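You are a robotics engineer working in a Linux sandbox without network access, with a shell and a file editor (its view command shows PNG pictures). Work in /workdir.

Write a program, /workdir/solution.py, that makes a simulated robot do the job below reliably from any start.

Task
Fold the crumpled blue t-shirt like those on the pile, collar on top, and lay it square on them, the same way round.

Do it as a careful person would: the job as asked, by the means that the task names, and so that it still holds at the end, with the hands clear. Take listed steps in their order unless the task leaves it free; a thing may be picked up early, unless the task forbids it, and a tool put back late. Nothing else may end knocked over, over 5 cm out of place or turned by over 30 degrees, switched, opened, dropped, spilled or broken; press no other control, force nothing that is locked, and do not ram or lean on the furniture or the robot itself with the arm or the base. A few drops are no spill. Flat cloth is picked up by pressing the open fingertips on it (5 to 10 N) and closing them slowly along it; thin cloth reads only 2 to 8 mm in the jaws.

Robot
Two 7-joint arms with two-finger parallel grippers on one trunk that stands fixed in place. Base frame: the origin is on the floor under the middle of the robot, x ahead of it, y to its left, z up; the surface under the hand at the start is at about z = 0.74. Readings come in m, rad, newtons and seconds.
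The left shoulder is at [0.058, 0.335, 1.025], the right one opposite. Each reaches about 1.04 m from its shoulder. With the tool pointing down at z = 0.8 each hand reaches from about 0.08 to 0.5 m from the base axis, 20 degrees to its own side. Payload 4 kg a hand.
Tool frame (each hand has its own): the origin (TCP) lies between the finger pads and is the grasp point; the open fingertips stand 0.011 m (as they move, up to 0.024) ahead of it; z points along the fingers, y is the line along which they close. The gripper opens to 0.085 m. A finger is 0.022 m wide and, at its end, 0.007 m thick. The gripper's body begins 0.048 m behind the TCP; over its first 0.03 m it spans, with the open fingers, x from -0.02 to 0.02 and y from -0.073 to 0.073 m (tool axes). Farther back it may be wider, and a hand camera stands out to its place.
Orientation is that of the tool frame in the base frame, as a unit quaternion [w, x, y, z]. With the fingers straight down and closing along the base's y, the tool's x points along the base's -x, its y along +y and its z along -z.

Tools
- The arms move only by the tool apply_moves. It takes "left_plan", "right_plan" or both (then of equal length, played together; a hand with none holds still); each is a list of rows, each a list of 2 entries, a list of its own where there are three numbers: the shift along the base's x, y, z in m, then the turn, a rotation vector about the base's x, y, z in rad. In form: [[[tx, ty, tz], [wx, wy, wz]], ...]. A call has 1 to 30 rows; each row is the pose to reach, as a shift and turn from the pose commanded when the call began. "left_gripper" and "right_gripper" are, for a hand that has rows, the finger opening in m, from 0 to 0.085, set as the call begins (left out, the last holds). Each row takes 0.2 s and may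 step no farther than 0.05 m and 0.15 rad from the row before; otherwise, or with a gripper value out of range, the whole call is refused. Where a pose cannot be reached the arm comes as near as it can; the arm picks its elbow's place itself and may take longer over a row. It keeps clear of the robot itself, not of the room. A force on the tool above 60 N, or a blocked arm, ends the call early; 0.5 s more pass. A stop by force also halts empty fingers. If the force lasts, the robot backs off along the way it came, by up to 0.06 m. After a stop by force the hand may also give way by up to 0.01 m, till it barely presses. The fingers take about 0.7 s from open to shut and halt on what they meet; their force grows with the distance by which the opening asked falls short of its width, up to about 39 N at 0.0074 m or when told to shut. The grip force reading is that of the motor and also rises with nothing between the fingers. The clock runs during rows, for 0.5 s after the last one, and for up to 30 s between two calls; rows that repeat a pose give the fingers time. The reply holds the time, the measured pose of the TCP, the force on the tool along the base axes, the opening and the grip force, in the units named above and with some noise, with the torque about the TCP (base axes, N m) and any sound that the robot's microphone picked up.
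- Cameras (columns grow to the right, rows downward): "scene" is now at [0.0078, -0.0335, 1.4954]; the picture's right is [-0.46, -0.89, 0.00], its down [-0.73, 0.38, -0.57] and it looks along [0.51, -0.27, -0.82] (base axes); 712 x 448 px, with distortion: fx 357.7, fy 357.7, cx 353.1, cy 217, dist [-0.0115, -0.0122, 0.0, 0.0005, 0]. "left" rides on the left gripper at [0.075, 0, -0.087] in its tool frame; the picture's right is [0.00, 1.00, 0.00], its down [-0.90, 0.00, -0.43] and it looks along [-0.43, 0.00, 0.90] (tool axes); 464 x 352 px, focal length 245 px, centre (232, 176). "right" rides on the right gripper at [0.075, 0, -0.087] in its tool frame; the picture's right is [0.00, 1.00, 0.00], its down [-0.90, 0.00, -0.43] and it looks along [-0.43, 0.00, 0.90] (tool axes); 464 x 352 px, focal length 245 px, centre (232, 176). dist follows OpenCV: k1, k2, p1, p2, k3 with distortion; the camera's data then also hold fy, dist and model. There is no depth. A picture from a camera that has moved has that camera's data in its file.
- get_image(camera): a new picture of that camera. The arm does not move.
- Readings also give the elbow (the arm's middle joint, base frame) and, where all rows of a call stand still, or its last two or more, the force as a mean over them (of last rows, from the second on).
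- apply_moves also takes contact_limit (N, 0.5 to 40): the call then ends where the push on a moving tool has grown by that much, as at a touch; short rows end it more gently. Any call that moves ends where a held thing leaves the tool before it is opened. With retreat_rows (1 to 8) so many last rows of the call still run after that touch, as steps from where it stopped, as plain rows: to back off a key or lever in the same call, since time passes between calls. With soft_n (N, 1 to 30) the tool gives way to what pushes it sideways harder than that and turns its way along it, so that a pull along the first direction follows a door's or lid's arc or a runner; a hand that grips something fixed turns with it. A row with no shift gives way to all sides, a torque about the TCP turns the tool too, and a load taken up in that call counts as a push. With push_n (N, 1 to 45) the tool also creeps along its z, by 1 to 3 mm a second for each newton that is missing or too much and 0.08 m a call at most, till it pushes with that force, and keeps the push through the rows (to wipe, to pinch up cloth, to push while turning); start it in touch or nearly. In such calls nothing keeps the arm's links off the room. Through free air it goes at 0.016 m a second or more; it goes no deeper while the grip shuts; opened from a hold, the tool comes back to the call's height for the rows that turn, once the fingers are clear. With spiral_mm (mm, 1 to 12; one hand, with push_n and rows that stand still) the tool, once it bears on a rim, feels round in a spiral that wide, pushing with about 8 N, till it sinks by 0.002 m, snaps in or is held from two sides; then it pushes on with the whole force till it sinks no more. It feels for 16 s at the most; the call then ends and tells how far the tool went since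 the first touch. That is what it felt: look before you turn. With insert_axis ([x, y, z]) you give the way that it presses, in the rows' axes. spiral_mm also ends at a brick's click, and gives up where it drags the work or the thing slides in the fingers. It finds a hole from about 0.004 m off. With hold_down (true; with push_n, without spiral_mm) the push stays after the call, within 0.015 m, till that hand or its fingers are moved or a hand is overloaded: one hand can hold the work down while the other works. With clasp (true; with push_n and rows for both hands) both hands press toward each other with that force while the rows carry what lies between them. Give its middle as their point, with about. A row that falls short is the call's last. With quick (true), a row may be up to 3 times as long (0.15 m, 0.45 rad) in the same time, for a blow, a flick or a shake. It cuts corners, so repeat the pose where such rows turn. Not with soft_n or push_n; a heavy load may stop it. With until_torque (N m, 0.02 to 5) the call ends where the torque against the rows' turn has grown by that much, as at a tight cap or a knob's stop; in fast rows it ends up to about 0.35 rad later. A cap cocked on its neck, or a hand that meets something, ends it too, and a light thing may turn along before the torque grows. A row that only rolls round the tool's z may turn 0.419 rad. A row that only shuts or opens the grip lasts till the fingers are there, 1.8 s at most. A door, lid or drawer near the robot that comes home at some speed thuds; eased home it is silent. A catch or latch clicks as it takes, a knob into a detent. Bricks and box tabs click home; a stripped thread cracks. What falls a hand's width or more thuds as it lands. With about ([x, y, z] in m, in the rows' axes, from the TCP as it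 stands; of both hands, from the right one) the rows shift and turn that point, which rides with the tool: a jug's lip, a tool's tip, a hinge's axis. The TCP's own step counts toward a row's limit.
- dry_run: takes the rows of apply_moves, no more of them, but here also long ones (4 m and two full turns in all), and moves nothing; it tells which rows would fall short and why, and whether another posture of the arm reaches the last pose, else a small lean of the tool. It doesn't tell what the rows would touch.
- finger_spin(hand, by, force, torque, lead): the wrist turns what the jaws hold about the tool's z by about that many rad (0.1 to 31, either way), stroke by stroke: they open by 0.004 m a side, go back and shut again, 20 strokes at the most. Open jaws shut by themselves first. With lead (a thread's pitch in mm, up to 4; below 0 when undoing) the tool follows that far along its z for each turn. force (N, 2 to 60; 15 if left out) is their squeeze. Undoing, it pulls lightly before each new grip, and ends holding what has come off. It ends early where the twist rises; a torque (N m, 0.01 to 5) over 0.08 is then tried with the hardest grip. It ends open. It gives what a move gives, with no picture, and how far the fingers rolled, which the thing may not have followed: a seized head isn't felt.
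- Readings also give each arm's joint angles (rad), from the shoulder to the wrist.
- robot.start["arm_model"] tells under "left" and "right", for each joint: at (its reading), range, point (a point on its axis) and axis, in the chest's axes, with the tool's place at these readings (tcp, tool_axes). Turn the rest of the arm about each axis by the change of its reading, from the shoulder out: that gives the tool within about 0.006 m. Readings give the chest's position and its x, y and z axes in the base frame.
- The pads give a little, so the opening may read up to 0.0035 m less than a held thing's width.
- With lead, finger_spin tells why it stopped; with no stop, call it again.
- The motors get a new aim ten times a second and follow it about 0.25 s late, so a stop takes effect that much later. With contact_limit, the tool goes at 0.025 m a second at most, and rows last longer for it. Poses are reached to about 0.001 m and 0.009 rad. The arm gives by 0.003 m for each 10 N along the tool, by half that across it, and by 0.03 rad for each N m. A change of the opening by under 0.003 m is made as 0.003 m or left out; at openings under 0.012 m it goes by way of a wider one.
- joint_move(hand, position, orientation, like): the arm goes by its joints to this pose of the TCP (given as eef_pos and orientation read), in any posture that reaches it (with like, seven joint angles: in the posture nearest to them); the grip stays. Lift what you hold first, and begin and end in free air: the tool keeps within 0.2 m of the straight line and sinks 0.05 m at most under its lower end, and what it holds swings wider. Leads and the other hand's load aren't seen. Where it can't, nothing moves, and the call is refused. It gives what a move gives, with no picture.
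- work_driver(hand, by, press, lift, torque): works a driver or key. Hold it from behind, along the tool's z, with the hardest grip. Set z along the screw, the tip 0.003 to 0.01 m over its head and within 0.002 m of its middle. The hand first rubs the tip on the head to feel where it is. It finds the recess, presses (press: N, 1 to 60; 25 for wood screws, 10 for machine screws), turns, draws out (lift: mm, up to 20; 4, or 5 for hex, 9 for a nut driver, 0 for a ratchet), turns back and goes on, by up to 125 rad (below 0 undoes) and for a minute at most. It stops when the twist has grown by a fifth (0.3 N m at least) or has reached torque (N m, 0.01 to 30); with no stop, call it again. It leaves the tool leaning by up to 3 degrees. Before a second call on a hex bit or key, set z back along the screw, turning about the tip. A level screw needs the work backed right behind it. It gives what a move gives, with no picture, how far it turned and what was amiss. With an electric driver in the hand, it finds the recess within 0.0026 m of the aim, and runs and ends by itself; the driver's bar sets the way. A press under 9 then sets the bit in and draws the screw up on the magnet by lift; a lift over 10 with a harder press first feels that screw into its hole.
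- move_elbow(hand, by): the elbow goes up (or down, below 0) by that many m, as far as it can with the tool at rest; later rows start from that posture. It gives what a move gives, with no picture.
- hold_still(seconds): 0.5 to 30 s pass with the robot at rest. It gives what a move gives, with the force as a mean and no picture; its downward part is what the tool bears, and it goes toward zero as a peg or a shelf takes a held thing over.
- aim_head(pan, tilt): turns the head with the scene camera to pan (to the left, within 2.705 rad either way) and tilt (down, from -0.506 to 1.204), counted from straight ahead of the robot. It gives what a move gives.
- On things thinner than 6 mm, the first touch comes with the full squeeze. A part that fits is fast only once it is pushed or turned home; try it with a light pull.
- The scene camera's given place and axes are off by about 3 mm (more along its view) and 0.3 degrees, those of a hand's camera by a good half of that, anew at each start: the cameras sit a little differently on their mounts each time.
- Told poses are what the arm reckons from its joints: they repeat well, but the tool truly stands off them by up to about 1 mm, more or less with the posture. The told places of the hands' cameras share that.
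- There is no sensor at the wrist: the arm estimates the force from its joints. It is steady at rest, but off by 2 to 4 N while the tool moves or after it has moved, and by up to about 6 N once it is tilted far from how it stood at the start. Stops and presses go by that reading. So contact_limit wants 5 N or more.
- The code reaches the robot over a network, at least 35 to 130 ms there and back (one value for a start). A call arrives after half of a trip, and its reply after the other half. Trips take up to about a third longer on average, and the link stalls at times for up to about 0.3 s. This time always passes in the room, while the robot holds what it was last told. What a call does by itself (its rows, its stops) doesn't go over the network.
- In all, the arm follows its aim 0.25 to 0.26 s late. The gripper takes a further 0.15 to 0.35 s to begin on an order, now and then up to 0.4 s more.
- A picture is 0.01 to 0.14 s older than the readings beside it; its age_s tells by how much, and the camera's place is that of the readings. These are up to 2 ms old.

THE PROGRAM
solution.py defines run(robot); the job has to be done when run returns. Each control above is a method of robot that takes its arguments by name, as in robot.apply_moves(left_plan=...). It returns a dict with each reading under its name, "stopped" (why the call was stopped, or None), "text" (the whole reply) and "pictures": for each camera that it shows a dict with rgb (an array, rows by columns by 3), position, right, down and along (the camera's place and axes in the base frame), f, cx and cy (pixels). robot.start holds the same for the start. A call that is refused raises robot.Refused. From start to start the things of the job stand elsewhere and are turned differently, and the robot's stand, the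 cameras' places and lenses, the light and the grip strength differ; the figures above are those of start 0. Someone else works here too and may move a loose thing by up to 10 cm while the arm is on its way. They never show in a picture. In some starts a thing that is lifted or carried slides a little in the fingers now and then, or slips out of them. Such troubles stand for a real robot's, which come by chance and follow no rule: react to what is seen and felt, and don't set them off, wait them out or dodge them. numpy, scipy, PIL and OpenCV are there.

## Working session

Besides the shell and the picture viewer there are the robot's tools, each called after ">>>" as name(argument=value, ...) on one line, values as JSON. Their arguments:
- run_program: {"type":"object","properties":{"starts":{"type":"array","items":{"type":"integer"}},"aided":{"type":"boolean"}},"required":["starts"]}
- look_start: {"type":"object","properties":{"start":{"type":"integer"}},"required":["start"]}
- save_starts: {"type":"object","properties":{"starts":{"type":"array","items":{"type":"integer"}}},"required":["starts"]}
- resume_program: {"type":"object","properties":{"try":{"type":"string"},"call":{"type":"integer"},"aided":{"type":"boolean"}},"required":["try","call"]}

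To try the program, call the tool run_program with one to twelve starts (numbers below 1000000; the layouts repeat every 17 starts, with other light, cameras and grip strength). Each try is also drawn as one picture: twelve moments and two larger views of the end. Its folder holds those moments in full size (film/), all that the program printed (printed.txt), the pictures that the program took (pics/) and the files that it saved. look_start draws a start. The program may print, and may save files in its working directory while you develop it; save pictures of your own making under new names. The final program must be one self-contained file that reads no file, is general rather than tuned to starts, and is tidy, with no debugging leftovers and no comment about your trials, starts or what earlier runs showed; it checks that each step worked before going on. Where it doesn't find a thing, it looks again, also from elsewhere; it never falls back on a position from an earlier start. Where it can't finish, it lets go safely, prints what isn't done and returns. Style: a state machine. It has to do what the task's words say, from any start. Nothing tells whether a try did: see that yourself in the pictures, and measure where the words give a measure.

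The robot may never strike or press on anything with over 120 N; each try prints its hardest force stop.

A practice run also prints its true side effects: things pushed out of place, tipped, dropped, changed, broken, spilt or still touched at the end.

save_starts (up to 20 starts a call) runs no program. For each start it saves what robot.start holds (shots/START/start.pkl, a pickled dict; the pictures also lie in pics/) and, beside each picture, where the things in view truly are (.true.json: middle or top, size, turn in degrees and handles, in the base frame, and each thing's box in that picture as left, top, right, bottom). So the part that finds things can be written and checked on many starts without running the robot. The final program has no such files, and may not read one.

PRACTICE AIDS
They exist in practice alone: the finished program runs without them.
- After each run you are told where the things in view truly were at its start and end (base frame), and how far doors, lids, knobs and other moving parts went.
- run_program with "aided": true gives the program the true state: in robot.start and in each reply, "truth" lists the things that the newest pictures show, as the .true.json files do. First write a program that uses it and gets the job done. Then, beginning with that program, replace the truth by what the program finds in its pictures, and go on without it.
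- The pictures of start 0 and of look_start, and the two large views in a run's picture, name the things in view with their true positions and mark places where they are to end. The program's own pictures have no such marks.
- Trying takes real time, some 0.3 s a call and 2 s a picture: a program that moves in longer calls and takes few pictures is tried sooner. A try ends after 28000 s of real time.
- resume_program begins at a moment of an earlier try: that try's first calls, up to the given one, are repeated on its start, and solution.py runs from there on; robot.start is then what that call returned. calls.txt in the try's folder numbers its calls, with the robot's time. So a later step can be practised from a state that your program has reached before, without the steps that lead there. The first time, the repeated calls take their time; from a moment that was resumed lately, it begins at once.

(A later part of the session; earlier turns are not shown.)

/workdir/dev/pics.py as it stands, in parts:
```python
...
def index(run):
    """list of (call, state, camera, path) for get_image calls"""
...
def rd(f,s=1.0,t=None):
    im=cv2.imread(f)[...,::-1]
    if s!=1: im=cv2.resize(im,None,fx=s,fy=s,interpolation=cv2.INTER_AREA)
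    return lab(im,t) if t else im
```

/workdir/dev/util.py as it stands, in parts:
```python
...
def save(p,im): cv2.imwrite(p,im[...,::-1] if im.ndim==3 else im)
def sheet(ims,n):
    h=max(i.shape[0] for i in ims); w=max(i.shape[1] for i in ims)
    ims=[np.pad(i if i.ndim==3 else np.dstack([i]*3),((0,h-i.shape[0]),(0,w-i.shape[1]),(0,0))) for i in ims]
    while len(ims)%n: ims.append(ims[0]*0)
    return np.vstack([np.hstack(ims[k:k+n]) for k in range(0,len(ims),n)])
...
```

```bash
cd /workdir; cat dev/pics.py; for s in 0 1 2 4 5 6; do echo "#### $s"; grep -E "VARIANT|=====|LENGTH|sleeve fit|HEM|MIDLAY|TIPS|INSPECT|SETBACK|Error|END" runs/010_start$s/log.txt | cut -c1-260; done
```

```text
"""helpers: map call numbers to picture files"""
import re, glob, cv2, numpy as np, sys
sys.path.insert(0,'/workdir/dev')
from util import *
def index(run):
    """list of (call, state, camera, path) for get_image calls"""
    d=f'/workdir/runs/{run}'; out=[]; st=None; k=0
    for l in open(d+'/log.txt'):
        if l.startswith('====='): st=l.split()[1]; k+=1
        m=re.match(r' #(\d+) pic (\w+)',l)
        if m: out.append([int(m[1]),st,k,m[2]])
    files=[f for f in sorted(glob.glob(d+'/pics/*.png'))]
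    files=files[len(files)-len(out):]
    return [o+[f] for o,f in zip(out,files)]
def lab(im,t):
    im=np.ascontiguousarray(im); cv2.putText(im,t,(3,14),0,0.5,(0,0,0),3); cv2.putText(im,t,(3,14),0,0.5,(255,255,0),1); return im
def rd(f,s=1.0,t=None):
    im=cv2.imread(f)[...,::-1]
    if s!=1: im=cv2.resize(im,None,fx=s,fy=s,interpolation=cv2.INTER_AREA)
    return lab(im,t) if t else im
#### 0
VARIANT {'first': 'left', 'off': [0.03, 0.03], 'anyface': 1, 'stretch': 0.005, 'inset': (0.018, 0.025), 'ridge': 85, 'opening': 0.035, 'cuff': 0, 'along': 0.2, 'hem': 2, 'stroke': 0.04, 'bite': 0.05, 'hands': 1, 'ridge2': 85, 'taut': 0.06, 'limit': 4500, 'setb
===== survey call 0.0 wall 0.0417
===== pick_up call 13.0 wall 43.5081
sleeve fit <[ 1.087 -0.167] 192.1 [-1.  1. -1.]> 0.3375 face up 0.0
===== take_lowest call 20.0 wall 525.9489
LENGTH 0.422 1.0
===== take_lowest call 32.0 wall 1010.4239
LENGTH 0.7377 2.0
===== spread call 46.0 wall 1167.4205
sleeve fit <[ 1.077 -0.132] 131.1 [-1.  1. -1.]> 0.7425 face up 1.0
===== lay_by_sleeves call 60.0 wall 1582.6372
===== take_hem call 70.0 wall 1826.6584
HEM <[0.453 0.182] -7.6 [-1.  1. -1.]> 0.955 face up 0.0 [0.495, 0.4125] [0.425, -0.05]
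===== lay_by_hem call 80.0 wall 1974.7463
MIDLAY 0.3225 [0.3356, 0.1685] <[1.022 0.179] 180.9 [-1.  1. -1.]> 0.405 cuff 0.09
===== fold_sides call 95.0 wall 2203.5999
INSPECT shirt <[1.022 0.179] 180.9 [-1.    1.    0.09]> -> <[1.049 0.178] 180.9 [-1.     1.     0.091]> out 0.0186 in 0.0812 size [2.0, 0.5948]
===== fold_sleeves call 116.0 wall 2378.679
TIPS [0.2731, 0.5119] [-0.2897, 0.4936]
===== fold_hem call 142.0 wall 2718.9144
INSPECT strip <[1.049 0.178] 180.9 [-0.138  0.138  0.091]> -> <[1.058 0.224] 183.8 [-0.155  0.094  0.109]> out 0.0331 in 0.0183 size [0.2484, 0.5769]
===== fold_hem call 153.0 wall 2754.3079
INSPECT strip <[1.058 0.224] 183.8 [-0.155  0.094  0.109]> -> <[1.058 0.224] 183.8 [-0.155  0.094  0.109]> out 0.033 in 0.0183 size [0.2483, 0.5769]
===== fold_hem call 164.0 wall 2777.2298
INSPECT strip <[1.058 0.224] 183.8 [-0.155  0.094  0.109]> -> <[1.058 0.224] 183.8 [-0.155  0.094  0.109]> out 0.0331 in 0.0184 size [0.2483, 0.5769]
===== fold_hem call 175.0 wall 2793.5012
INSPECT strip <[1.058 0.224] 183.8 [-0.155  0.094  0.109]> -> <[1.058 0.224] 183.8 [-0.155  0.094  0.109]> out 0.0334 in 0.0183 size [0.2483, 0.5769]
===== fold_hem call 186.0 wall 2835.9878
INSPECT strip <[1.058 0.224] 183.8 [-0.155  0.094  0.109]> -> <[1.058 0.224] 183.8 [-0.155  0.094  0.109]> out 0.0335 in 0.0183 size [0.2482, 0.5769]
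===== turn_over call 202.0 wall 3012.5359
INSPECT packet <[1.058 0.224] 183.8 [-0.155  0.094  0.328]> -> <[1.032 0.219] 182.8 [-0.159  0.086  0.328]> out 0.026 in 0.0247 size [0.2449, 0.3577]
===== check call 221.0 wall 3312.8283
END wall 3319.1408
#### 1
VARIANT {'first': None, 'off': [0, -0.05], 'anyface': 1, 'stretch': -0.005, 'inset': (0.018, 0.025), 'ridge': 85, 'opening': 0.035, 'cuff': 0.2, 'along': 0.2, 'hem': 2, 'stroke': 0.04, 'bite': 0.035, 'hands': 2, 'ridge2': 0, 'taut': 0.06, 'limit': 4500, 'setba
===== survey call 0.0 wall 0.061
===== pick_up call 13.0 wall 40.7775
sleeve fit <[0.652 0.036] 247.6 [-1.  1. -1.]> 0.2675 face up 0.0
===== take_lowest call 20.0 wall 483.4699
LENGTH 0.5429 1.0
===== take_lowest call 31.0 wall 872.2831
LENGTH 0.7541 2.0
===== spread call 38.0 wall 948.6322
sleeve fit <[1.061 0.435] -129.6 [-1.  1. -1.]> 0.72 face up 0.0
===== lay_by_sleeves call 52.0 wall 1399.2162
===== take_hem call 62.0 wall 1704.6241
HEM <[0.439 0.147] 12.1 [-1.  1. -1.]> 0.685 face up 1.0 [0.3925, 0.3775] [0.515, -0.0675]
===== lay_by_hem call 72.0 wall 1788.2315
MIDLAY 0.3 [0.3601, 0.2794] <[0.999 0.03 ] 158.7 [-1.  1. -1.]> 0.475 cuff 0.2
SETBACK stopped in row 5 (left hand): the force on the tool passed its limit at 60 N (the readings are from after the stop); the commanded pose is now the measured one
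===== pick_up call 83.0 wall 2135.2341
sleeve fit <[ 1.    -0.013] 153.5 [-1.  1. -1.]> 0.5375 face up 0.0
===== take_lowest call 93.0 wall 2285.0599
LENGTH 0.717 2.0
===== spread call 100.0 wall 2358.0131
sleeve fit <[0.912 0.494] -90.4 [-1.  1. -1.]> 0.2975 face up 0.0
===== pick_up call 112.0 wall 2526.9251
sleeve fit <[0.937 0.484] 267.3 [-1.  1. -1.]> 0.55 face up 0.0
===== take_lowest call 123.0 wall 2675.0024
LENGTH 0.6978 2.0
===== spread call 139.0 wall 2794.8962
sleeve fit <[ 0.953 -0.145] 124.5 [-1.  1. -1.]> 0.515 face up 0.0
===== lay_by_sleeves call 153.0 wall 3022.2576
===== take_hem call 163.0 wall 3152.0426
HEM <[0.38  0.156] 1.9 [-1.  1. -1.]> 1.0175 face up 1.0 [0.3825, 0.3825] [0.3925, -0.0725]
===== lay_by_hem call 173.0 wall 3236.8055
MIDLAY 0.3 [0.3204, 0.1945] <[1.006 0.169] 177.9 [-1.  1. -1.]> 0.45 cuff 0.2
===== fold_sides call 188.0 wall 3410.1998
INSPECT shirt <[1.006 0.169] 177.9 [-1.   1.   0.2]> -> <[1.006 0.196] 181.8 [-1.     1.     0.218]> out 0.0192 in 0.0941 size [2.0, 0.4679]
===== fold_sleeves call 209.0 wall 3679.2061
TIPS
ValueError: max() iterable argument is empty
END wall 3680.9369
#### 2
VARIANT {'first': 'right', 'off': (0, 0), 'anyface': 1, 'stretch': -0.005, 'inset': [0.028, 0.028], 'ridge': 45, 'opening': 0.045, 'cuff': 0, 'along': 0.2, 'hem': 1, 'stroke': 0.04, 'bite': 0.035, 'hands': 1, 'ridge2': 85, 'taut': 0.06, 'limit': 4500, 'setback
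===== survey call 0.0 wall 0.0716
===== pick_up call 13.0 wall 43.796
sleeve fit <[ 0.793 -0.318] 109.5 [-1.  1. -1.]> 0.3275 face up 0.0
===== take_lowest call 21.0 wall 509.8957
LENGTH 0.3838 1.0
===== take_lowest call 36.0 wall 1054.5139
LENGTH 0.747 2.0
===== spread call 45.0 wall 1145.4351
sleeve fit <[0.983 0.105] 142.7 [-1.  1. -1.]> 0.9625 face up 0.0
===== lay_by_sleeves call 59.0 wall 1529.1525
===== take_hem call 70.0 wall 1825.8834
HEM <[0.363 0.318] -0.8 [-1.  1. -1.]> 1.0325 face up 0.0 [0.37, 0.5525] [0.3675, 0.09]
===== lay_by_hem call 80.0 wall 1965.2742
MIDLAY 0.3 [0.3402, 0.3114] <[1.026 0.31 ] 179.9 [-1.  1. -1.]> 0.2775 cuff 0.1762
===== fold_sides call 95.0 wall 2184.772
INSPECT shirt <[1.026 0.31 ] 179.9 [-1.     1.     0.176]> -> <[1.037 0.291] 178.0 [-1.     1.     0.198]> out 0.0229 in 0.0837 size [2.0, 0.4881]
===== fold_sleeves call 116.0 wall 2420.6483
TIPS
ValueError: max() iterable argument is empty
END wall 2422.918
#### 4
VARIANT {'first': 'right', 'off': (0, 0), 'anyface': 1, 'stretch': -0.005, 'inset': (0.018, 0.025), 'ridge': 85, 'opening': 0.035, 'cuff': 0.326, 'along': 0.1, 'hem': 2, 'stroke': 0.04, 'bite': 0.035, 'hands': 1, 'ridge2': 85, 'taut': 0.06, 'limit': 4500, 'set
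===== survey call 0.0 wall 0.0534
===== pick_up call 13.0 wall 41.096
sleeve fit <[ 0.749 -0.144] 254.2 [-1.  1. -1.]> 0.2775 face up 0.0
===== take_lowest call 20.0 wall 532.9625
LENGTH 0.4677 1.0
===== take_lowest call 32.0 wall 985.7139
LENGTH 0.7593 2.0
===== spread call 43.0 wall 1131.875
sleeve fit <[ 1.072 -0.281] 137.5 [-1.  1. -1.]> 0.9425 face up 0.0
===== lay_by_sleeves call 57.0 wall 1489.8941
===== take_hem call 67.0 wall 1727.9005
HEM <[ 0.441 -0.08 ] 1.8 [-1.  1. -1.]> 1.035 face up 0.0 [0.435, 0.145] [0.4475, -0.3175]
===== lay_by_hem call 77.0 wall 1787.9779
MIDLAY 0.3475 [0.339, -0.0403] <[ 1.025 -0.039] 180.1 [-1.  1. -1.]> 0.4575 cuff 0.326
===== fold_sides call 92.0 wall 2092.605
INSPECT shirt <[ 1.025 -0.039] 180.1 [-1.     1.     0.326]> -> <[ 1.016 -0.032] 180.5 [-1.     1.     0.324]> out 0.0186 in 0.0836 size [2.0, 0.3622]
===== fold_sleeves call 113.0 wall 2395.623
TIPS
ValueError: max() iterable argument is empty
END wall 2397.3425
#### 5
VARIANT {'first': 'right', 'off': [-0.03, -0.03], 'anyface': 1, 'stretch': -0.005, 'inset': (0.018, 0.025), 'ridge': 45, 'opening': 0.035, 'cuff': 0.326, 'along': 0.16, 'hem': 2, 'stroke': 0.04, 'bite': 0.035, 'hands': 1, 'ridge2': 0, 'taut': 0.06, 'limit': 45
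===== survey call 0.0 wall 0.0471
===== pick_up call 15.0 wall 45.9444
sleeve fit <[ 0.635 -0.411] 257.7 [-1.  1. -1.]> 0.245 face up 0.0
===== take_lowest call 22.0 wall 471.9387
LENGTH 0.5637 1.0
===== take_lowest call 34.0 wall 847.1589
LENGTH 0.7632 2.0
===== spread call 43.0 wall 995.3575
sleeve fit <[ 1.062 -0.014] -133.5 [-1.  1. -1.]> 0.76 face up 0.0
===== lay_by_sleeves call 57.0 wall 1391.7248
===== take_hem call 67.0 wall 1630.8869
HEM <[ 0.406 -0.305] 5.0 [-1.  1. -1.]> 1.005 face up 1.0 [0.3875, -0.07] [0.4325, -0.5325]
===== lay_by_hem call 77.0 wall 1795.6761
MIDLAY 0.3 [0.3557, -0.28] <[ 1.038 -0.353] 173.9 [-1.  1. -1.]> 0.3975 cuff 0.326
===== fold_sides call 92.0 wall 2098.1573
INSPECT shirt <[ 1.038 -0.353] 173.9 [-1.     1.     0.326]> -> <[ 1.038 -0.376] 173.4 [-1.    1.    0.33]> out 0.0238 in 0.0856 size [2.0, 0.3556]
===== fold_sleeves call 113.0 wall 2438.9645
TIPS
ValueError: max() iterable argument is empty
END wall 2441.1329
#### 6
VARIANT {'first': None, 'off': (0, 0), 'anyface': 1, 'stretch': -0.005, 'inset': (0.018, 0.025), 'ridge': 85, 'opening': 0.035, 'cuff': 0, 'along': 0.2, 'hem': 2, 'stroke': 0.04, 'bite': 0.035, 'hands': 1, 'ridge2': 85, 'taut': 0.06, 'limit': 4500, 'setbacks':
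===== survey call 0.0 wall 0.0517
===== pick_up call 13.0 wall 41.807
sleeve fit <[0.979 0.051] 194.7 [-1.  1. -1.]> 0.245 face up 0.0
===== take_lowest call 20.0 wall 536.5377
LENGTH 0.4685 1.0
===== take_lowest call 30.0 wall 962.0982
LENGTH 0.771 2.0
===== spread call 41.0 wall 1074.088
sleeve fit <[0.988 0.481] -134.1 [-1.  1. -1.]> 0.9275 face up 1.0
===== lay_by_sleeves call 55.0 wall 1486.7531
===== take_hem call 65.0 wall 1744.4258
HEM <[0.367 0.278] -3.8 [-1.  1. -1.]> 0.99 face up 0.0 [0.385, 0.51] [0.36, 0.0525]
===== lay_by_hem call 75.0 wall 1958.828
MIDLAY 0.3 [0.3405, 0.2218] <[1.025 0.272] 184.2 [-1.  1. -1.]> 0.495 cuff 0.1247
===== fold_sides call 90.0 wall 2378.0463
INSPECT shirt <[1.025 0.272] 184.2 [-1.     1.     0.125]> -> <[1.042 0.282] 184.3 [-1.     1.     0.137]> out 0.0079 in 0.0873 size [2.0, 0.549]
===== fold_sleeves call 111.0 wall 2596.7532
TIPS [0.3094, 0.475] [-0.2815, 0.5517]
===== fold_hem call 137.0 wall 2900.5515
INSPECT strip <[1.042 0.282] 184.3 [-0.139  0.139  0.137]> -> <[1.046 0.22 ] 183.3 [-0.074  0.173  0.149]> out 0.0385 in 0.0259 size [0.2467, 0.5372]
===== turn_over call 153.0 wall 3074.8366
INSPECT packet <[1.046 0.22 ] 183.3 [-0.074  0.173  0.319]> -> <[1.01 0.28] 189.4 [-0.082  0.156  0.279]> out 0.014 in 0.0296 size [0.2384, 0.4073]
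===== check call 172.0 wall 3380.5078
END wall 3389.1733
```

```bash
cd /workdir && for s in 7 12 13 14 15 16; do echo "#### $s"; grep -E "VARIANT|=====|LENGTH|sleeve fit|HEM|MIDLAY|TIPS|INSPECT|SETBACK|Error|END" runs/010_start$s/log.txt | cut -c1-260; done
```

```text
#### 7
VARIANT {'first': None, 'off': (0, 0), 'anyface': 1, 'stretch': -0.005, 'inset': (0.018, 0.025), 'ridge': 85, 'opening': 0.045, 'cuff': 0, 'along': 0.2, 'hem': 1, 'stroke': 0.04, 'bite': 0.035, 'hands': 1, 'ridge2': 0, 'taut': 0.06, 'limit': 4500, 'setbacks': 
===== survey call 0.0 wall 0.0429
===== pick_up call 13.0 wall 38.0704
sleeve fit <[ 1.031 -0.629] 169.4 [-1.  1. -1.]> 0.325 face up 0.0
===== take_lowest call 20.0 wall 514.1544
LENGTH 0.421 1.0
===== take_lowest call 32.0 wall 923.1111
LENGTH 0.7558 2.0
===== spread call 39.0 wall 999.7314
sleeve fit <[ 1.102 -0.37 ] 139.5 [-1.  1. -1.]> 0.9775 face up 0.0
===== lay_by_sleeves call 53.0 wall 1369.9698
===== take_hem call 63.0 wall 1597.7144
HEM <[ 0.442 -0.184] 4.5 [-1.  1. -1.]> 1.0275 face up 0.0 [0.425, 0.05] [0.4575, -0.42]
===== lay_by_hem call 73.0 wall 1690.6016
MIDLAY 0.3825 [0.3648, -0.0764] <[ 1.038 -0.206] 169.1 [-1.  1. -1.]> 0.5325 cuff 0.09
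===== fold_sides call 88.0 wall 2063.2482
INSPECT shirt <[ 1.038 -0.206] 169.1 [-1.    1.    0.09]> -> <[ 1.062 -0.205] 171.4 [-1.   1.   0.1]> out 0.0119 in 0.0877 size [2.0, 0.5859]
===== fold_sides call 102.0 wall 2233.7034
INSPECT shirt <[ 1.062 -0.205] 171.4 [-1.   1.   0.1]> -> <[ 1.074 -0.222] 169.7 [-1.     1.     0.107]> out 0.0053 in 0.0849 size [2.0, 0.5793]
===== fold_sleeves call 123.0 wall 2498.1058
TIPS [-0.3076, 0.4743]
===== fold_hem call 139.0 wall 2636.7369
INSPECT strip <[ 1.074 -0.222] 169.7 [-0.137  0.137  0.107]> -> <[ 1.071 -0.233] 168.0 [-0.126  0.219  0.111]> out 0.0313 in 0.0455 size [0.3452, 0.5752]
SETBACK stopped in row 9 (right hand): the arm was blocked; the commanded pose is now the measured one
===== pick_up call 145.0 wall 2648.2337
sleeve fit <[ 0.617 -0.587] 82.3 [-1.  1. -1.]> 0.6125 face up 0.0
===== take_lowest call 155.0 wall 2784.6487
LENGTH 0.6154 2.0
===== take_lowest call 167.0 wall 2946.8588
SETBACK could not take the lowest corner
END wall 3270.1505
#### 12
VARIANT {'first': 'left', 'off': (0, 0), 'anyface': 1, 'stretch': -0.005, 'inset': (0.018, 0.025), 'ridge': 45, 'opening': 0.035, 'cuff': 0, 'along': 0.2, 'hem': 2, 'stroke': 0.04, 'bite': 0.035, 'hands': 2, 'ridge2': 85, 'taut': 0.06, 'limit': 4500, 'setbacks
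===== survey call 0.0 wall 0.0458
===== pick_up call 13.0 wall 39.3692
sleeve fit <[ 0.868 -0.351] 119.7 [-1.  1. -1.]> 0.36 face up 0.0
===== take_lowest call 20.0 wall 539.6799
LENGTH 0.5057 1.0
===== take_lowest call 32.0 wall 1005.4065
LENGTH 0.7694 2.0
===== spread call 39.0 wall 1096.5891
sleeve fit <[1.006 0.4  ] -142.8 [-1.  1. -1.]> 0.93 face up 1.0
===== lay_by_sleeves call 53.0 wall 1486.6608
===== take_hem call 63.0 wall 1691.9801
HEM <[0.332 0.185] -1.0 [-1.  1. -1.]> 1.0375 face up 0.0 [0.3375, 0.42] [0.3325, -0.045]
===== lay_by_hem call 73.0 wall 1779.2581
MIDLAY 0.3 [0.3316, 0.2048] <[1.011 0.109] 172.0 [-1.  1. -1.]> 0.4575 cuff 0.1184
===== fold_sides call 88.0 wall 2075.0318
INSPECT shirt <[1.011 0.109] 172.0 [-1.     1.     0.118]> -> <[1.028 0.12 ] 174.7 [-1.     1.     0.121]> out 0.0087 in 0.0916 size [2.0, 0.5645]
===== fold_sleeves call 109.0 wall 2347.1402
TIPS [-0.3161, 0.4832]
===== fold_hem call 125.0 wall 2505.219
INSPECT strip <[1.028 0.12 ] 174.7 [-0.138  0.138  0.121]> -> <[1.016 0.064] 167.9 [-0.133  0.221  0.131]> out 0.0298 in 0.0383 size [0.3543, 0.555]
===== turn_over call 146.0 wall 2717.527
INSPECT packet <[1.016 0.064] 167.9 [-0.133  0.221  0.32 ]> -> <[1.016 0.177] 181.1 [-0.125  0.236  0.342]> out 0.032 in 0.0217 size [0.3615, 0.3435]
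===== check call 170.0 wall 3086.4028
END wall 3094.2652
#### 13
VARIANT {'first': 'left', 'off': (0, 0), 'anyface': 0, 'stretch': -0.005, 'inset': (0.018, 0.025), 'ridge': 85, 'opening': 0.035, 'cuff': 0, 'along': 0.2, 'hem': 2, 'stroke': 0.04, 'bite': 0.025, 'hands': 1, 'ridge2': 85, 'taut': 0.06, 'limit': 4500, 'setbacks
===== survey call 0.0 wall 0.0555
===== pick_up call 13.0 wall 40.024
sleeve fit <[ 0.793 -0.735] 89.8 [-1.  1. -1.]> 0.2575 face up 0.0
===== take_lowest call 20.0 wall 523.6702
LENGTH 0.4011 1.0
===== take_lowest call 30.0 wall 939.2627
SETBACK could not take the lowest corner
===== pick_up call 68.0 wall 1417.2767
sleeve fit <[ 0.546 -0.701] 103.9 [-1.  1. -1.]> 0.36 face up 0.0
===== take_lowest call 75.0 wall 1779.0912
LENGTH 0.3168 1.0
===== take_lowest call 87.0 wall 2182.898
LENGTH 0.7484 2.0
===== spread call 98.0 wall 2308.5335
sleeve fit <[1.077 0.214] -120.6 [-1.  1. -1.]> 0.68 face up 0.0
===== lay_by_sleeves call 112.0 wall 2628.6269
===== take_hem call 122.0 wall 2809.9536
HEM <[ 0.521 -0.106] 1.3 [-1.  1. -1.]> 0.8625 face up 0.0 [0.5275, 0.1275] [0.5375, -0.335]
===== lay_by_hem call 132.0 wall 2901.9435
MIDLAY 0.385 [0.388, -0.0133] <[ 1.057 -0.167] 167.0 [-1.  1. -1.]> 0.685 cuff 0.09
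===== fold_sides call 147.0 wall 3106.8399
INSPECT shirt <[ 1.057 -0.167] 167.0 [-1.    1.    0.09]> -> <[ 1.083 -0.167] 170.6 [-1.     1.     0.091]> out 0.0182 in 0.055 size [2.0, 0.5954]
SETBACK stopped in row 10 (left hand): the arm was blocked; the commanded pose is now the measured one
END wall 3124.2114
#### 14
VARIANT {'first': None, 'off': (0, 0), 'anyface': 0, 'stretch': -0.005, 'inset': (0.018, 0.025), 'ridge': 85, 'opening': 0.035, 'cuff': 0.2, 'along': 0.2, 'hem': 2, 'stroke': 0.06, 'bite': 0.035, 'hands': 1, 'ridge2': 85, 'taut': 0.06, 'limit': 4500, 'setbacks
===== survey call 0.0 wall 0.0446
===== pick_up call 13.0 wall 40.4187
sleeve fit <[ 0.957 -0.599] 112.5 [-1.  1. -1.]> 0.3125 face up 0.0
===== take_lowest call 20.0 wall 506.9678
LENGTH 0.405 1.0
===== take_lowest call 32.0 wall 961.8835
LENGTH 0.7234 2.0
===== spread call 39.0 wall 1039.255
sleeve fit <[1.081 0.228] -142.7 [-1.  1. -1.]> 0.915 face up 0.0
===== lay_by_sleeves call 53.0 wall 1496.8184
===== take_hem call 63.0 wall 1747.0079
HEM <[0.399 0.005] -1.8 [-1.  1. -1.]> 1.035 face up 0.0 [0.41, 0.2375] [0.3925, -0.2275]
===== lay_by_hem call 73.0 wall 1917.4575
MIDLAY 0.3225 [0.3177, 0.0347] <[ 0.994 -0.08 ] 170.4 [-1.  1. -1.]> 0.3825 cuff 0.2
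===== fold_sides call 88.0 wall 2166.2519
INSPECT shirt <[ 0.994 -0.08 ] 170.4 [-1.   1.   0.2]> -> <[ 0.991 -0.095] 168.1 [-1.     1.     0.214]> out 0.0227 in 0.1113 size [2.0, 0.4716]
===== fold_sleeves call 109.0 wall 2391.9136
TIPS
ValueError: max() iterable argument is empty
END wall 2394.0164
#### 15
VARIANT {'first': None, 'off': [0, 0.05], 'anyface': 1, 'stretch': -0.005, 'inset': [0.025, 0.03], 'ridge': 85, 'opening': 0.045, 'cuff': 0, 'along': 0.2, 'hem': 2, 'stroke': 0.04, 'bite': 0.035, 'hands': 2, 'ridge2': 85, 'taut': 0.04, 'limit': 4500, 'setbacks
===== survey call 0.0 wall 0.0438
===== pick_up call 13.0 wall 42.0305
sleeve fit <[ 0.67  -0.456] 119.8 [-1.  1. -1.]> 0.2525 face up 0.0
===== take_lowest call 20.0 wall 440.4473
SETBACK could not take the lowest corner
===== pick_up call 55.0 wall 1063.5548
sleeve fit <[0.818 0.333] 249.9 [-1.  1. -1.]> 0.3075 face up 0.0
SETBACK the cloth slipped out of the fingers
END wall 1170.1507
#### 16
VARIANT {'first': 'left', 'off': (0, 0), 'anyface': 1, 'stretch': -0.005, 'inset': (0.018, 0.025), 'ridge': 85, 'opening': 0.035, 'cuff': 0, 'along': 0.2, 'hem': 2, 'stroke': 0.0, 'bite': 0.035, 'hands': 1, 'ridge2': 85, 'taut': 0.1, 'limit': 4500, 'setbacks':
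===== survey call 0.0 wall 0.1027
===== pick_up call 13.0 wall 40.0768
sleeve fit <[ 0.314 -0.807] 59.4 [-1.  1. -1.]> 0.2325 face up 0.0
===== take_lowest call 20.0 wall 479.4164
LENGTH 0.387 1.0
===== take_lowest call 32.0 wall 965.6842
LENGTH 0.7406 2.0
===== spread call 41.0 wall 1087.8815
sleeve fit <[0.966 0.269] -135.2 [-1.  1. -1.]> 0.885 face up 1.0
===== lay_by_sleeves call 55.0 wall 1512.9276
===== take_hem call 65.0 wall 1767.4556
HEM <[0.366 0.044] -2.0 [-1.  1. -1.]> 1.0225 face up 0.0 [0.3825, 0.2775] [0.365, -0.185]
===== lay_by_hem call 75.0 wall 1936.4875
MIDLAY 0.3 [0.3502, -0.0274] <[1.031 0.059] 187.3 [-1.  1. -1.]> 0.49 cuff 0.1858
===== fold_sides call 90.0 wall 2154.1103
INSPECT shirt <[1.031 0.059] 187.3 [-1.     1.     0.186]> -> <[1.032 0.053] 185.5 [-1.     1.     0.188]> out 0.0085 in 0.0874 size [2.0, 0.4982]
===== fold_sleeves call 111.0 wall 2382.6048
TIPS [0.2796, 0.5077]
===== fold_hem call 127.0 wall 2574.0996
INSPECT strip <[1.032 0.053] 185.5 [-0.139  0.139  0.188]> -> <[1.033 0.084] 188.1 [-0.231  0.122  0.206]> out 0.0337 in 0.0426 size [0.3533, 0.4797]
===== fold_hem call 141.0 wall 2752.5648
INSPECT strip <[1.033 0.084] 188.1 [-0.231  0.122  0.206]> -> <[1.03  0.097] 190.1 [-0.223  0.129  0.202]> out 0.0387 in 0.0364 size [0.3523, 0.4841]
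===== fold_hem call 155.0 wall 2928.7458
INSPECT strip <[1.03  0.097] 190.1 [-0.223  0.129  0.202]> -> <[1.03 0.1 ] 190.0 [-0.221  0.127  0.197]> out 0.0449 in 0.0367 size [0.3483, 0.4892]
===== fold_hem call 169.0 wall 3040.0169
INSPECT strip <[1.03 0.1 ] 190.0 [-0.221  0.127  0.197]> -> <[1.03  0.103] 190.3 [-0.221  0.128  0.193]> out 0.045 in 0.0395 size [0.3491, 0.4927]
SETBACK stopped in row 7 (right hand): the held thing left the tool; the commanded pose is now the measured one
===== pick_up call 176.0 wall 3105.1648
sleeve fit <[0.587 0.152] 280.1 [-1.  1. -1.]> 0.9275 face up 1.0
===== take_lowest call 186.0 wall 3218.0791
LENGTH 0.6408 2.0
===== take_lowest call 198.0 wall 3363.4661
LENGTH 0.7306 3.0
===== spread call 207.0 wall 3458.8032
sleeve fit <[ 1.043 -0.253] 128.8 [-1.  1. -1.]> 0.5975 face up 1.0
===== lay_by_sleeves call 221.0 wall 3773.8234
===== take_hem call 231.0 wall 3950.5041
HEM <[ 0.39 -0.03] 5.1 [-1.  1. -1.]> 0.6525 face up 0.0 [0.385, 0.19] [0.4275, -0.2375]
===== lay_by_hem call 241.0 wall 4071.5681
MIDLAY 0.3 [0.3622, -0.0035] <[1.026 0.169] 194.6 [-1.  1. -1.]> 0.335 cuff 0.1812
SETBACK stopped in row 6 (right hand): the force on the tool passed its limit at 60 N (the readings are from after the stop); the commanded pose is now the measured one
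END wall 4324.4467
```

```bash
cd /workdir && cat dev/util.py | sed -n 1,46p; ls runs/010_start0 | head -60
```

```text
import numpy as np, cv2, pickle, json
def project(cam, P):
    P=np.asarray(P,float); d=P-np.asarray(cam['position'])
    z=d@np.asarray(cam['along']); z=np.where(z>1e-3,z,np.nan)
    x=d@np.asarray(cam['right'])/z; y=d@np.asarray(cam['down'])/z
    if cam.get('dist') is not None:
        k1,k2,p1,p2,k3=cam['dist']; r2=x*x+y*y
        r2=np.where(r2<2.5,r2,np.nan)
        s=1+k1*r2+k2*r2**2+k3*r2**3
        x,y=x*s+2*p1*x*y+p2*(r2+2*x*x), y*s+p1*(r2+2*y*y)+2*p2*x*y
    return np.stack([cam['f']*x+cam['cx'],cam.get('fy',cam['f'])*y+cam['cy']],-1)
def top(cam,z=0.74,res=0.003,x0=1.25,y0=0.9,x1=0.0,y1=-1.2):
    xs=np.arange(x0,x1,-res); ys=np.arange(y0,y1,-res)
    X,Y=np.meshgrid(xs,ys,indexing='ij')
    uv=np.nan_to_num(project(cam,np.stack([X,Y,X*0+z],-1)),nan=-10).astype(np.float32)
    return cv2.remap(cam['rgb'],uv[...,0],uv[...,1],cv2.INTER_LINEAR)
def grid(im,res=0.003,x0=1.25,y0=0.9):
    im=im.copy()
    for x in np.arange(0,1.3,0.1):
        r=int(round((x0-x)/res)); 
        for y in np.arange(-1.2,1.0,0.1):
            c=int(round((y0-y)/res)); cv2.circle(im,(c,r),1,(255,0,0),-1)
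        cv2.putText(im,f'{x:.1f}',(0,r),0,0.4,(255,255,0),1)
    for y in np.arange(-1.2,1.0,0.2):
        c=int(round((y0-y)/res)); cv2.putText(im,f'{y:.1f}',(c-10,12),0,0.4,(255,255,0),1)
    return im
def start(i): return pickle.load(open(f'/workdir/shots/{i}/start.pkl','rb'))
def loadpic(p):
    p=p.replace('.png','')
    c=json.load(open(p+'.json')); c={k:(np.array(v) if isinstance(v,list) else v) for k,v in c.items()}
    c['rgb']=cv2.imread(p+'.png')[...,::-1].copy(); return c
def save(p,im): cv2.imwrite(p,im[...,::-1] if im.ndim==3 else im)
def sheet(ims,n):
    h=max(i.shape[0] for i in ims); w=max(i.shape[1] for i in ims)
    ims=[np.pad(i if i.ndim==3 else np.dstack([i]*3),((0,h-i.shape[0]),(0,w-i.shape[1]),(0,0))) for i in ims]
    while len(ims)%n: ims.append(ims[0]*0)
    return np.vstack([np.hstack(ims[k:k+n]) for k in range(0,len(ims),n)])
def tv(cam,x0,x1,y0,y1,res=0.0015,z=0.743,g=True):
    im=top(cam,z,res,x1,y1,x0,y0).copy()
    if g:
        for x in np.arange(np.ceil(x0*10),x1*10)/10:
            for y in np.arange(np.ceil(y0*10),y1*10)/10:
                cv2.circle(im,(int(round((y1-y)/res)),int(round((x1-x)/res))),1,(255,0,0),-1)
                cv2.putText(im,f'{y:.1f}',(int((y1-y)/res)-10,10),0,0.35,(255,255,0),1)
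            cv2.putText(im,f'{x:.1f}',(0,int((x1-x)/res)+4),0,0.35,(255,255,0),1)
    return im
calls.txt
film
film.png
log.txt
pics
printed.txt
s000_survey.pkl
s013_pick_up.pkl
s020_take_lowest.pkl
s032_take_lowest.pkl
s046_spread.pkl
s060_lay_by_sleeves.pkl
s070_take_hem.pkl
s080_lay_by_hem.pkl
s095_fold_sides.pkl
s116_fold_sleeves.pkl
s142_fold_hem.pkl
s153_fold_hem.pkl
s164_fold_hem.pkl
s175_fold_hem.pkl
s186_fold_hem.pkl
s202_turn_over.pkl
s221_check.pkl
solution.py
v009_close.png
v012_close.png
v013_pile.png
v014_sleeve.png
v050_sleeve.png
v071_hem.png
v084_midlay.png
v096_shirt.png
v117_tips.png
v143_strip.png
v154_strip.png
v165_strip.png
v176_strip.png
v187_strip.png
v203_packet.png
```

```bash
cd /workdir && cat > dev/vs.py <<'E'
"""vs.py RUNPREFIX name [k] : sheet of the k-th v*_name.png of every start"""
import sys; sys.path.insert(0,'/workdir/dev')
from pics import *
def runs(p): return sorted(glob.glob(f'/workdir/runs/{p}_start*'),key=lambda d:int(d.split('start')[-1]))
if __name__=='__main__':
    ims=[]
    for d in runs(sys.argv[1]):
        fs=sorted(glob.glob(f'{d}/v*_{sys.argv[2]}.png'))
        fs=fs if len(sys.argv)<4 else fs[int(sys.argv[3]):][:1]
        ims+=[rd(f,1,d.split('start')[-1]+' '+f.split('/')[-1][:4]) for f in fs]
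    save('/tmp/s.png',sheet(ims,3)); print(len(ims),ims[0].shape)
E
python dev/vs.py 010 shirt 0
```

```text
11 (324, 524, 3)
```

View /tmp/s.png

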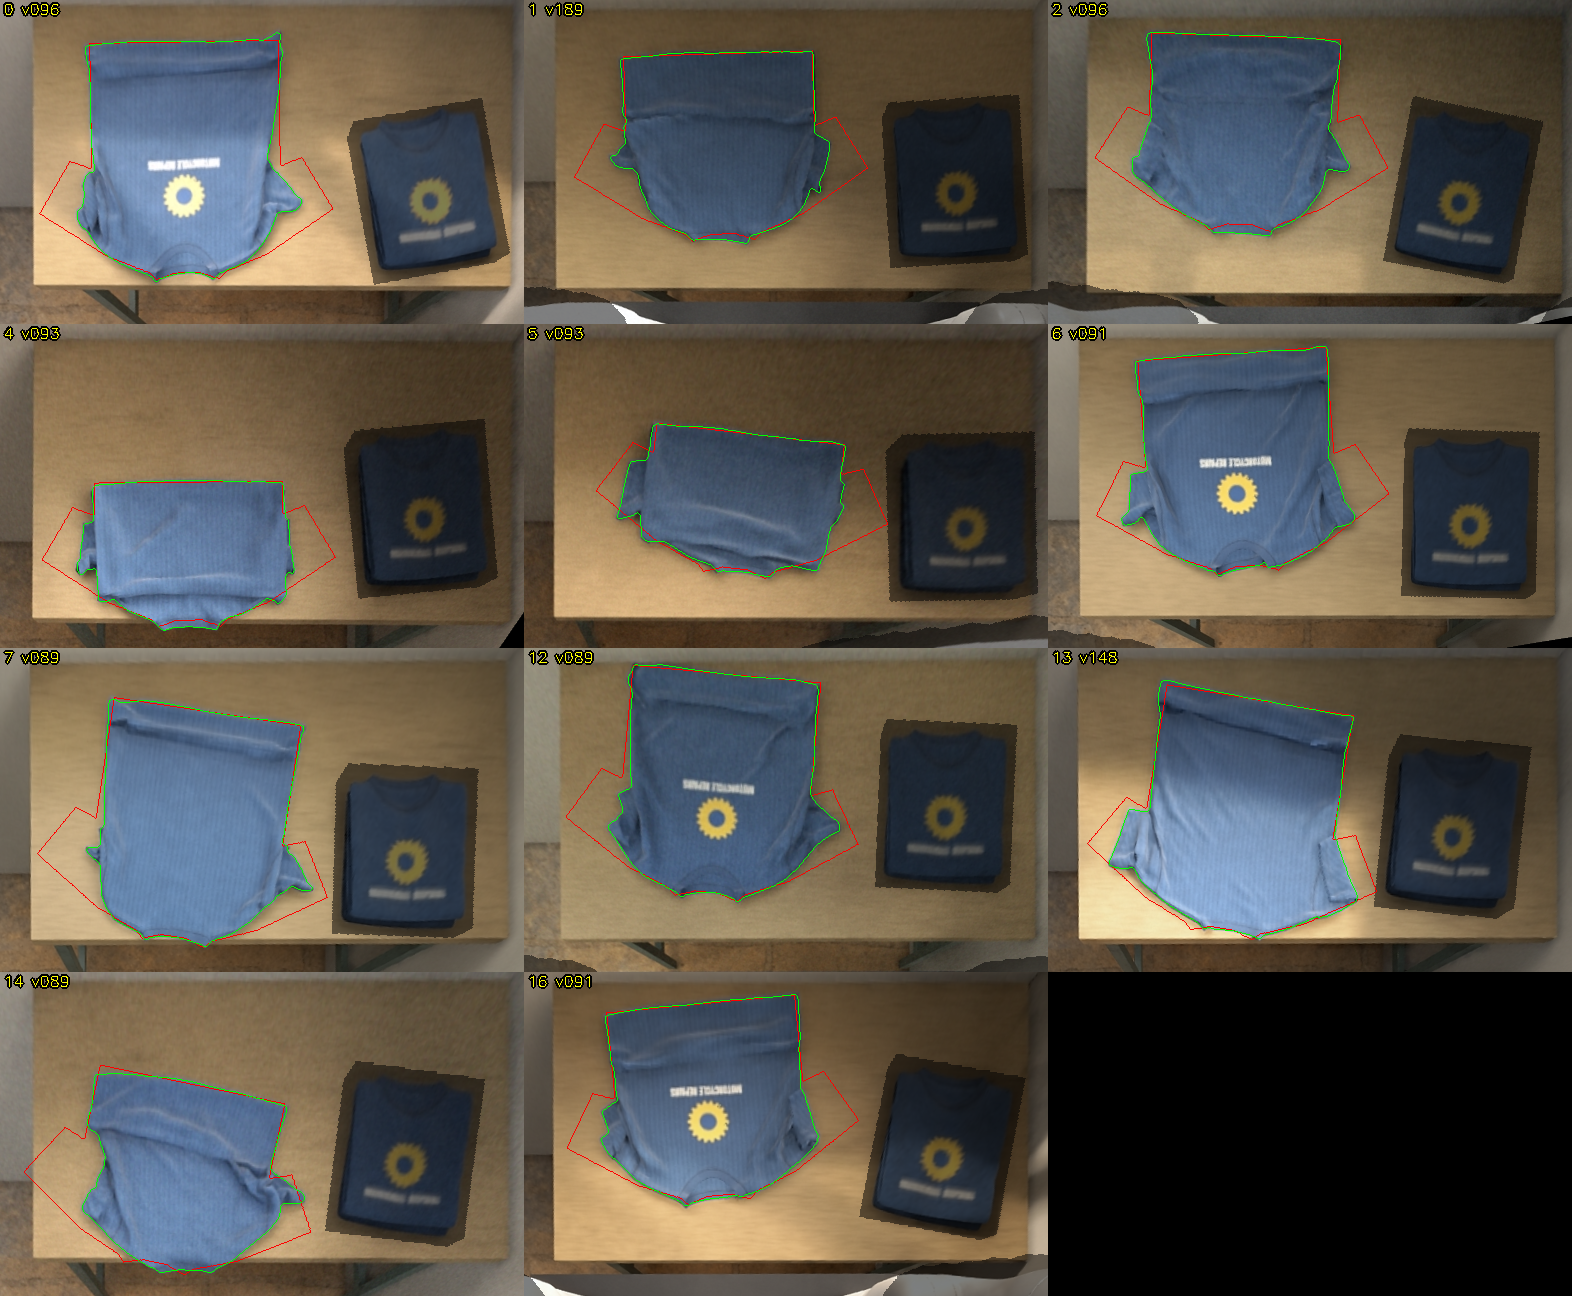

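```bash
cd /workdir && python dev/vs.py 010 hem 0 && cp /tmp/s.png /tmp/s1.png && cat > dev/ps.py <<'E'
"""ps.py RUNPREFIX state camera k [scale] [cols] [starts..]: k-th picture of that camera in the first such state of each start"""
import sys; sys.path.insert(0,'/workdir/dev')
from vs import *
a=sys.argv; ims=[]
for d in runs(a[1]):
    if a[7:] and d.split('start')[-1] not in a[7:]: continue
    I=[x for x in index(d.split('/')[-1]) if x[1]==a[2]]
    if not I: continue
    I=[x for x in I if x[2]==I[0][2] and x[3] in a[3].split(',')]
    I=I if a[4]=='all' else [I[int(k)] for k in a[4].split(',') if int(k)<len(I)]
    ims+=[rd(x[4],float(a[5]) if a[5:] else 0.75,d.split('start')[-1]+f' #{x[0]} {x[3]}') for x in I]
save('/tmp/s.png',sheet(ims,int(a[6]) if a[6:] else 3)); print(len(ims))
E
python dev/ps.py 010 lay_by_hem scene 0
```

```text
11 (324, 524, 3)
11
```

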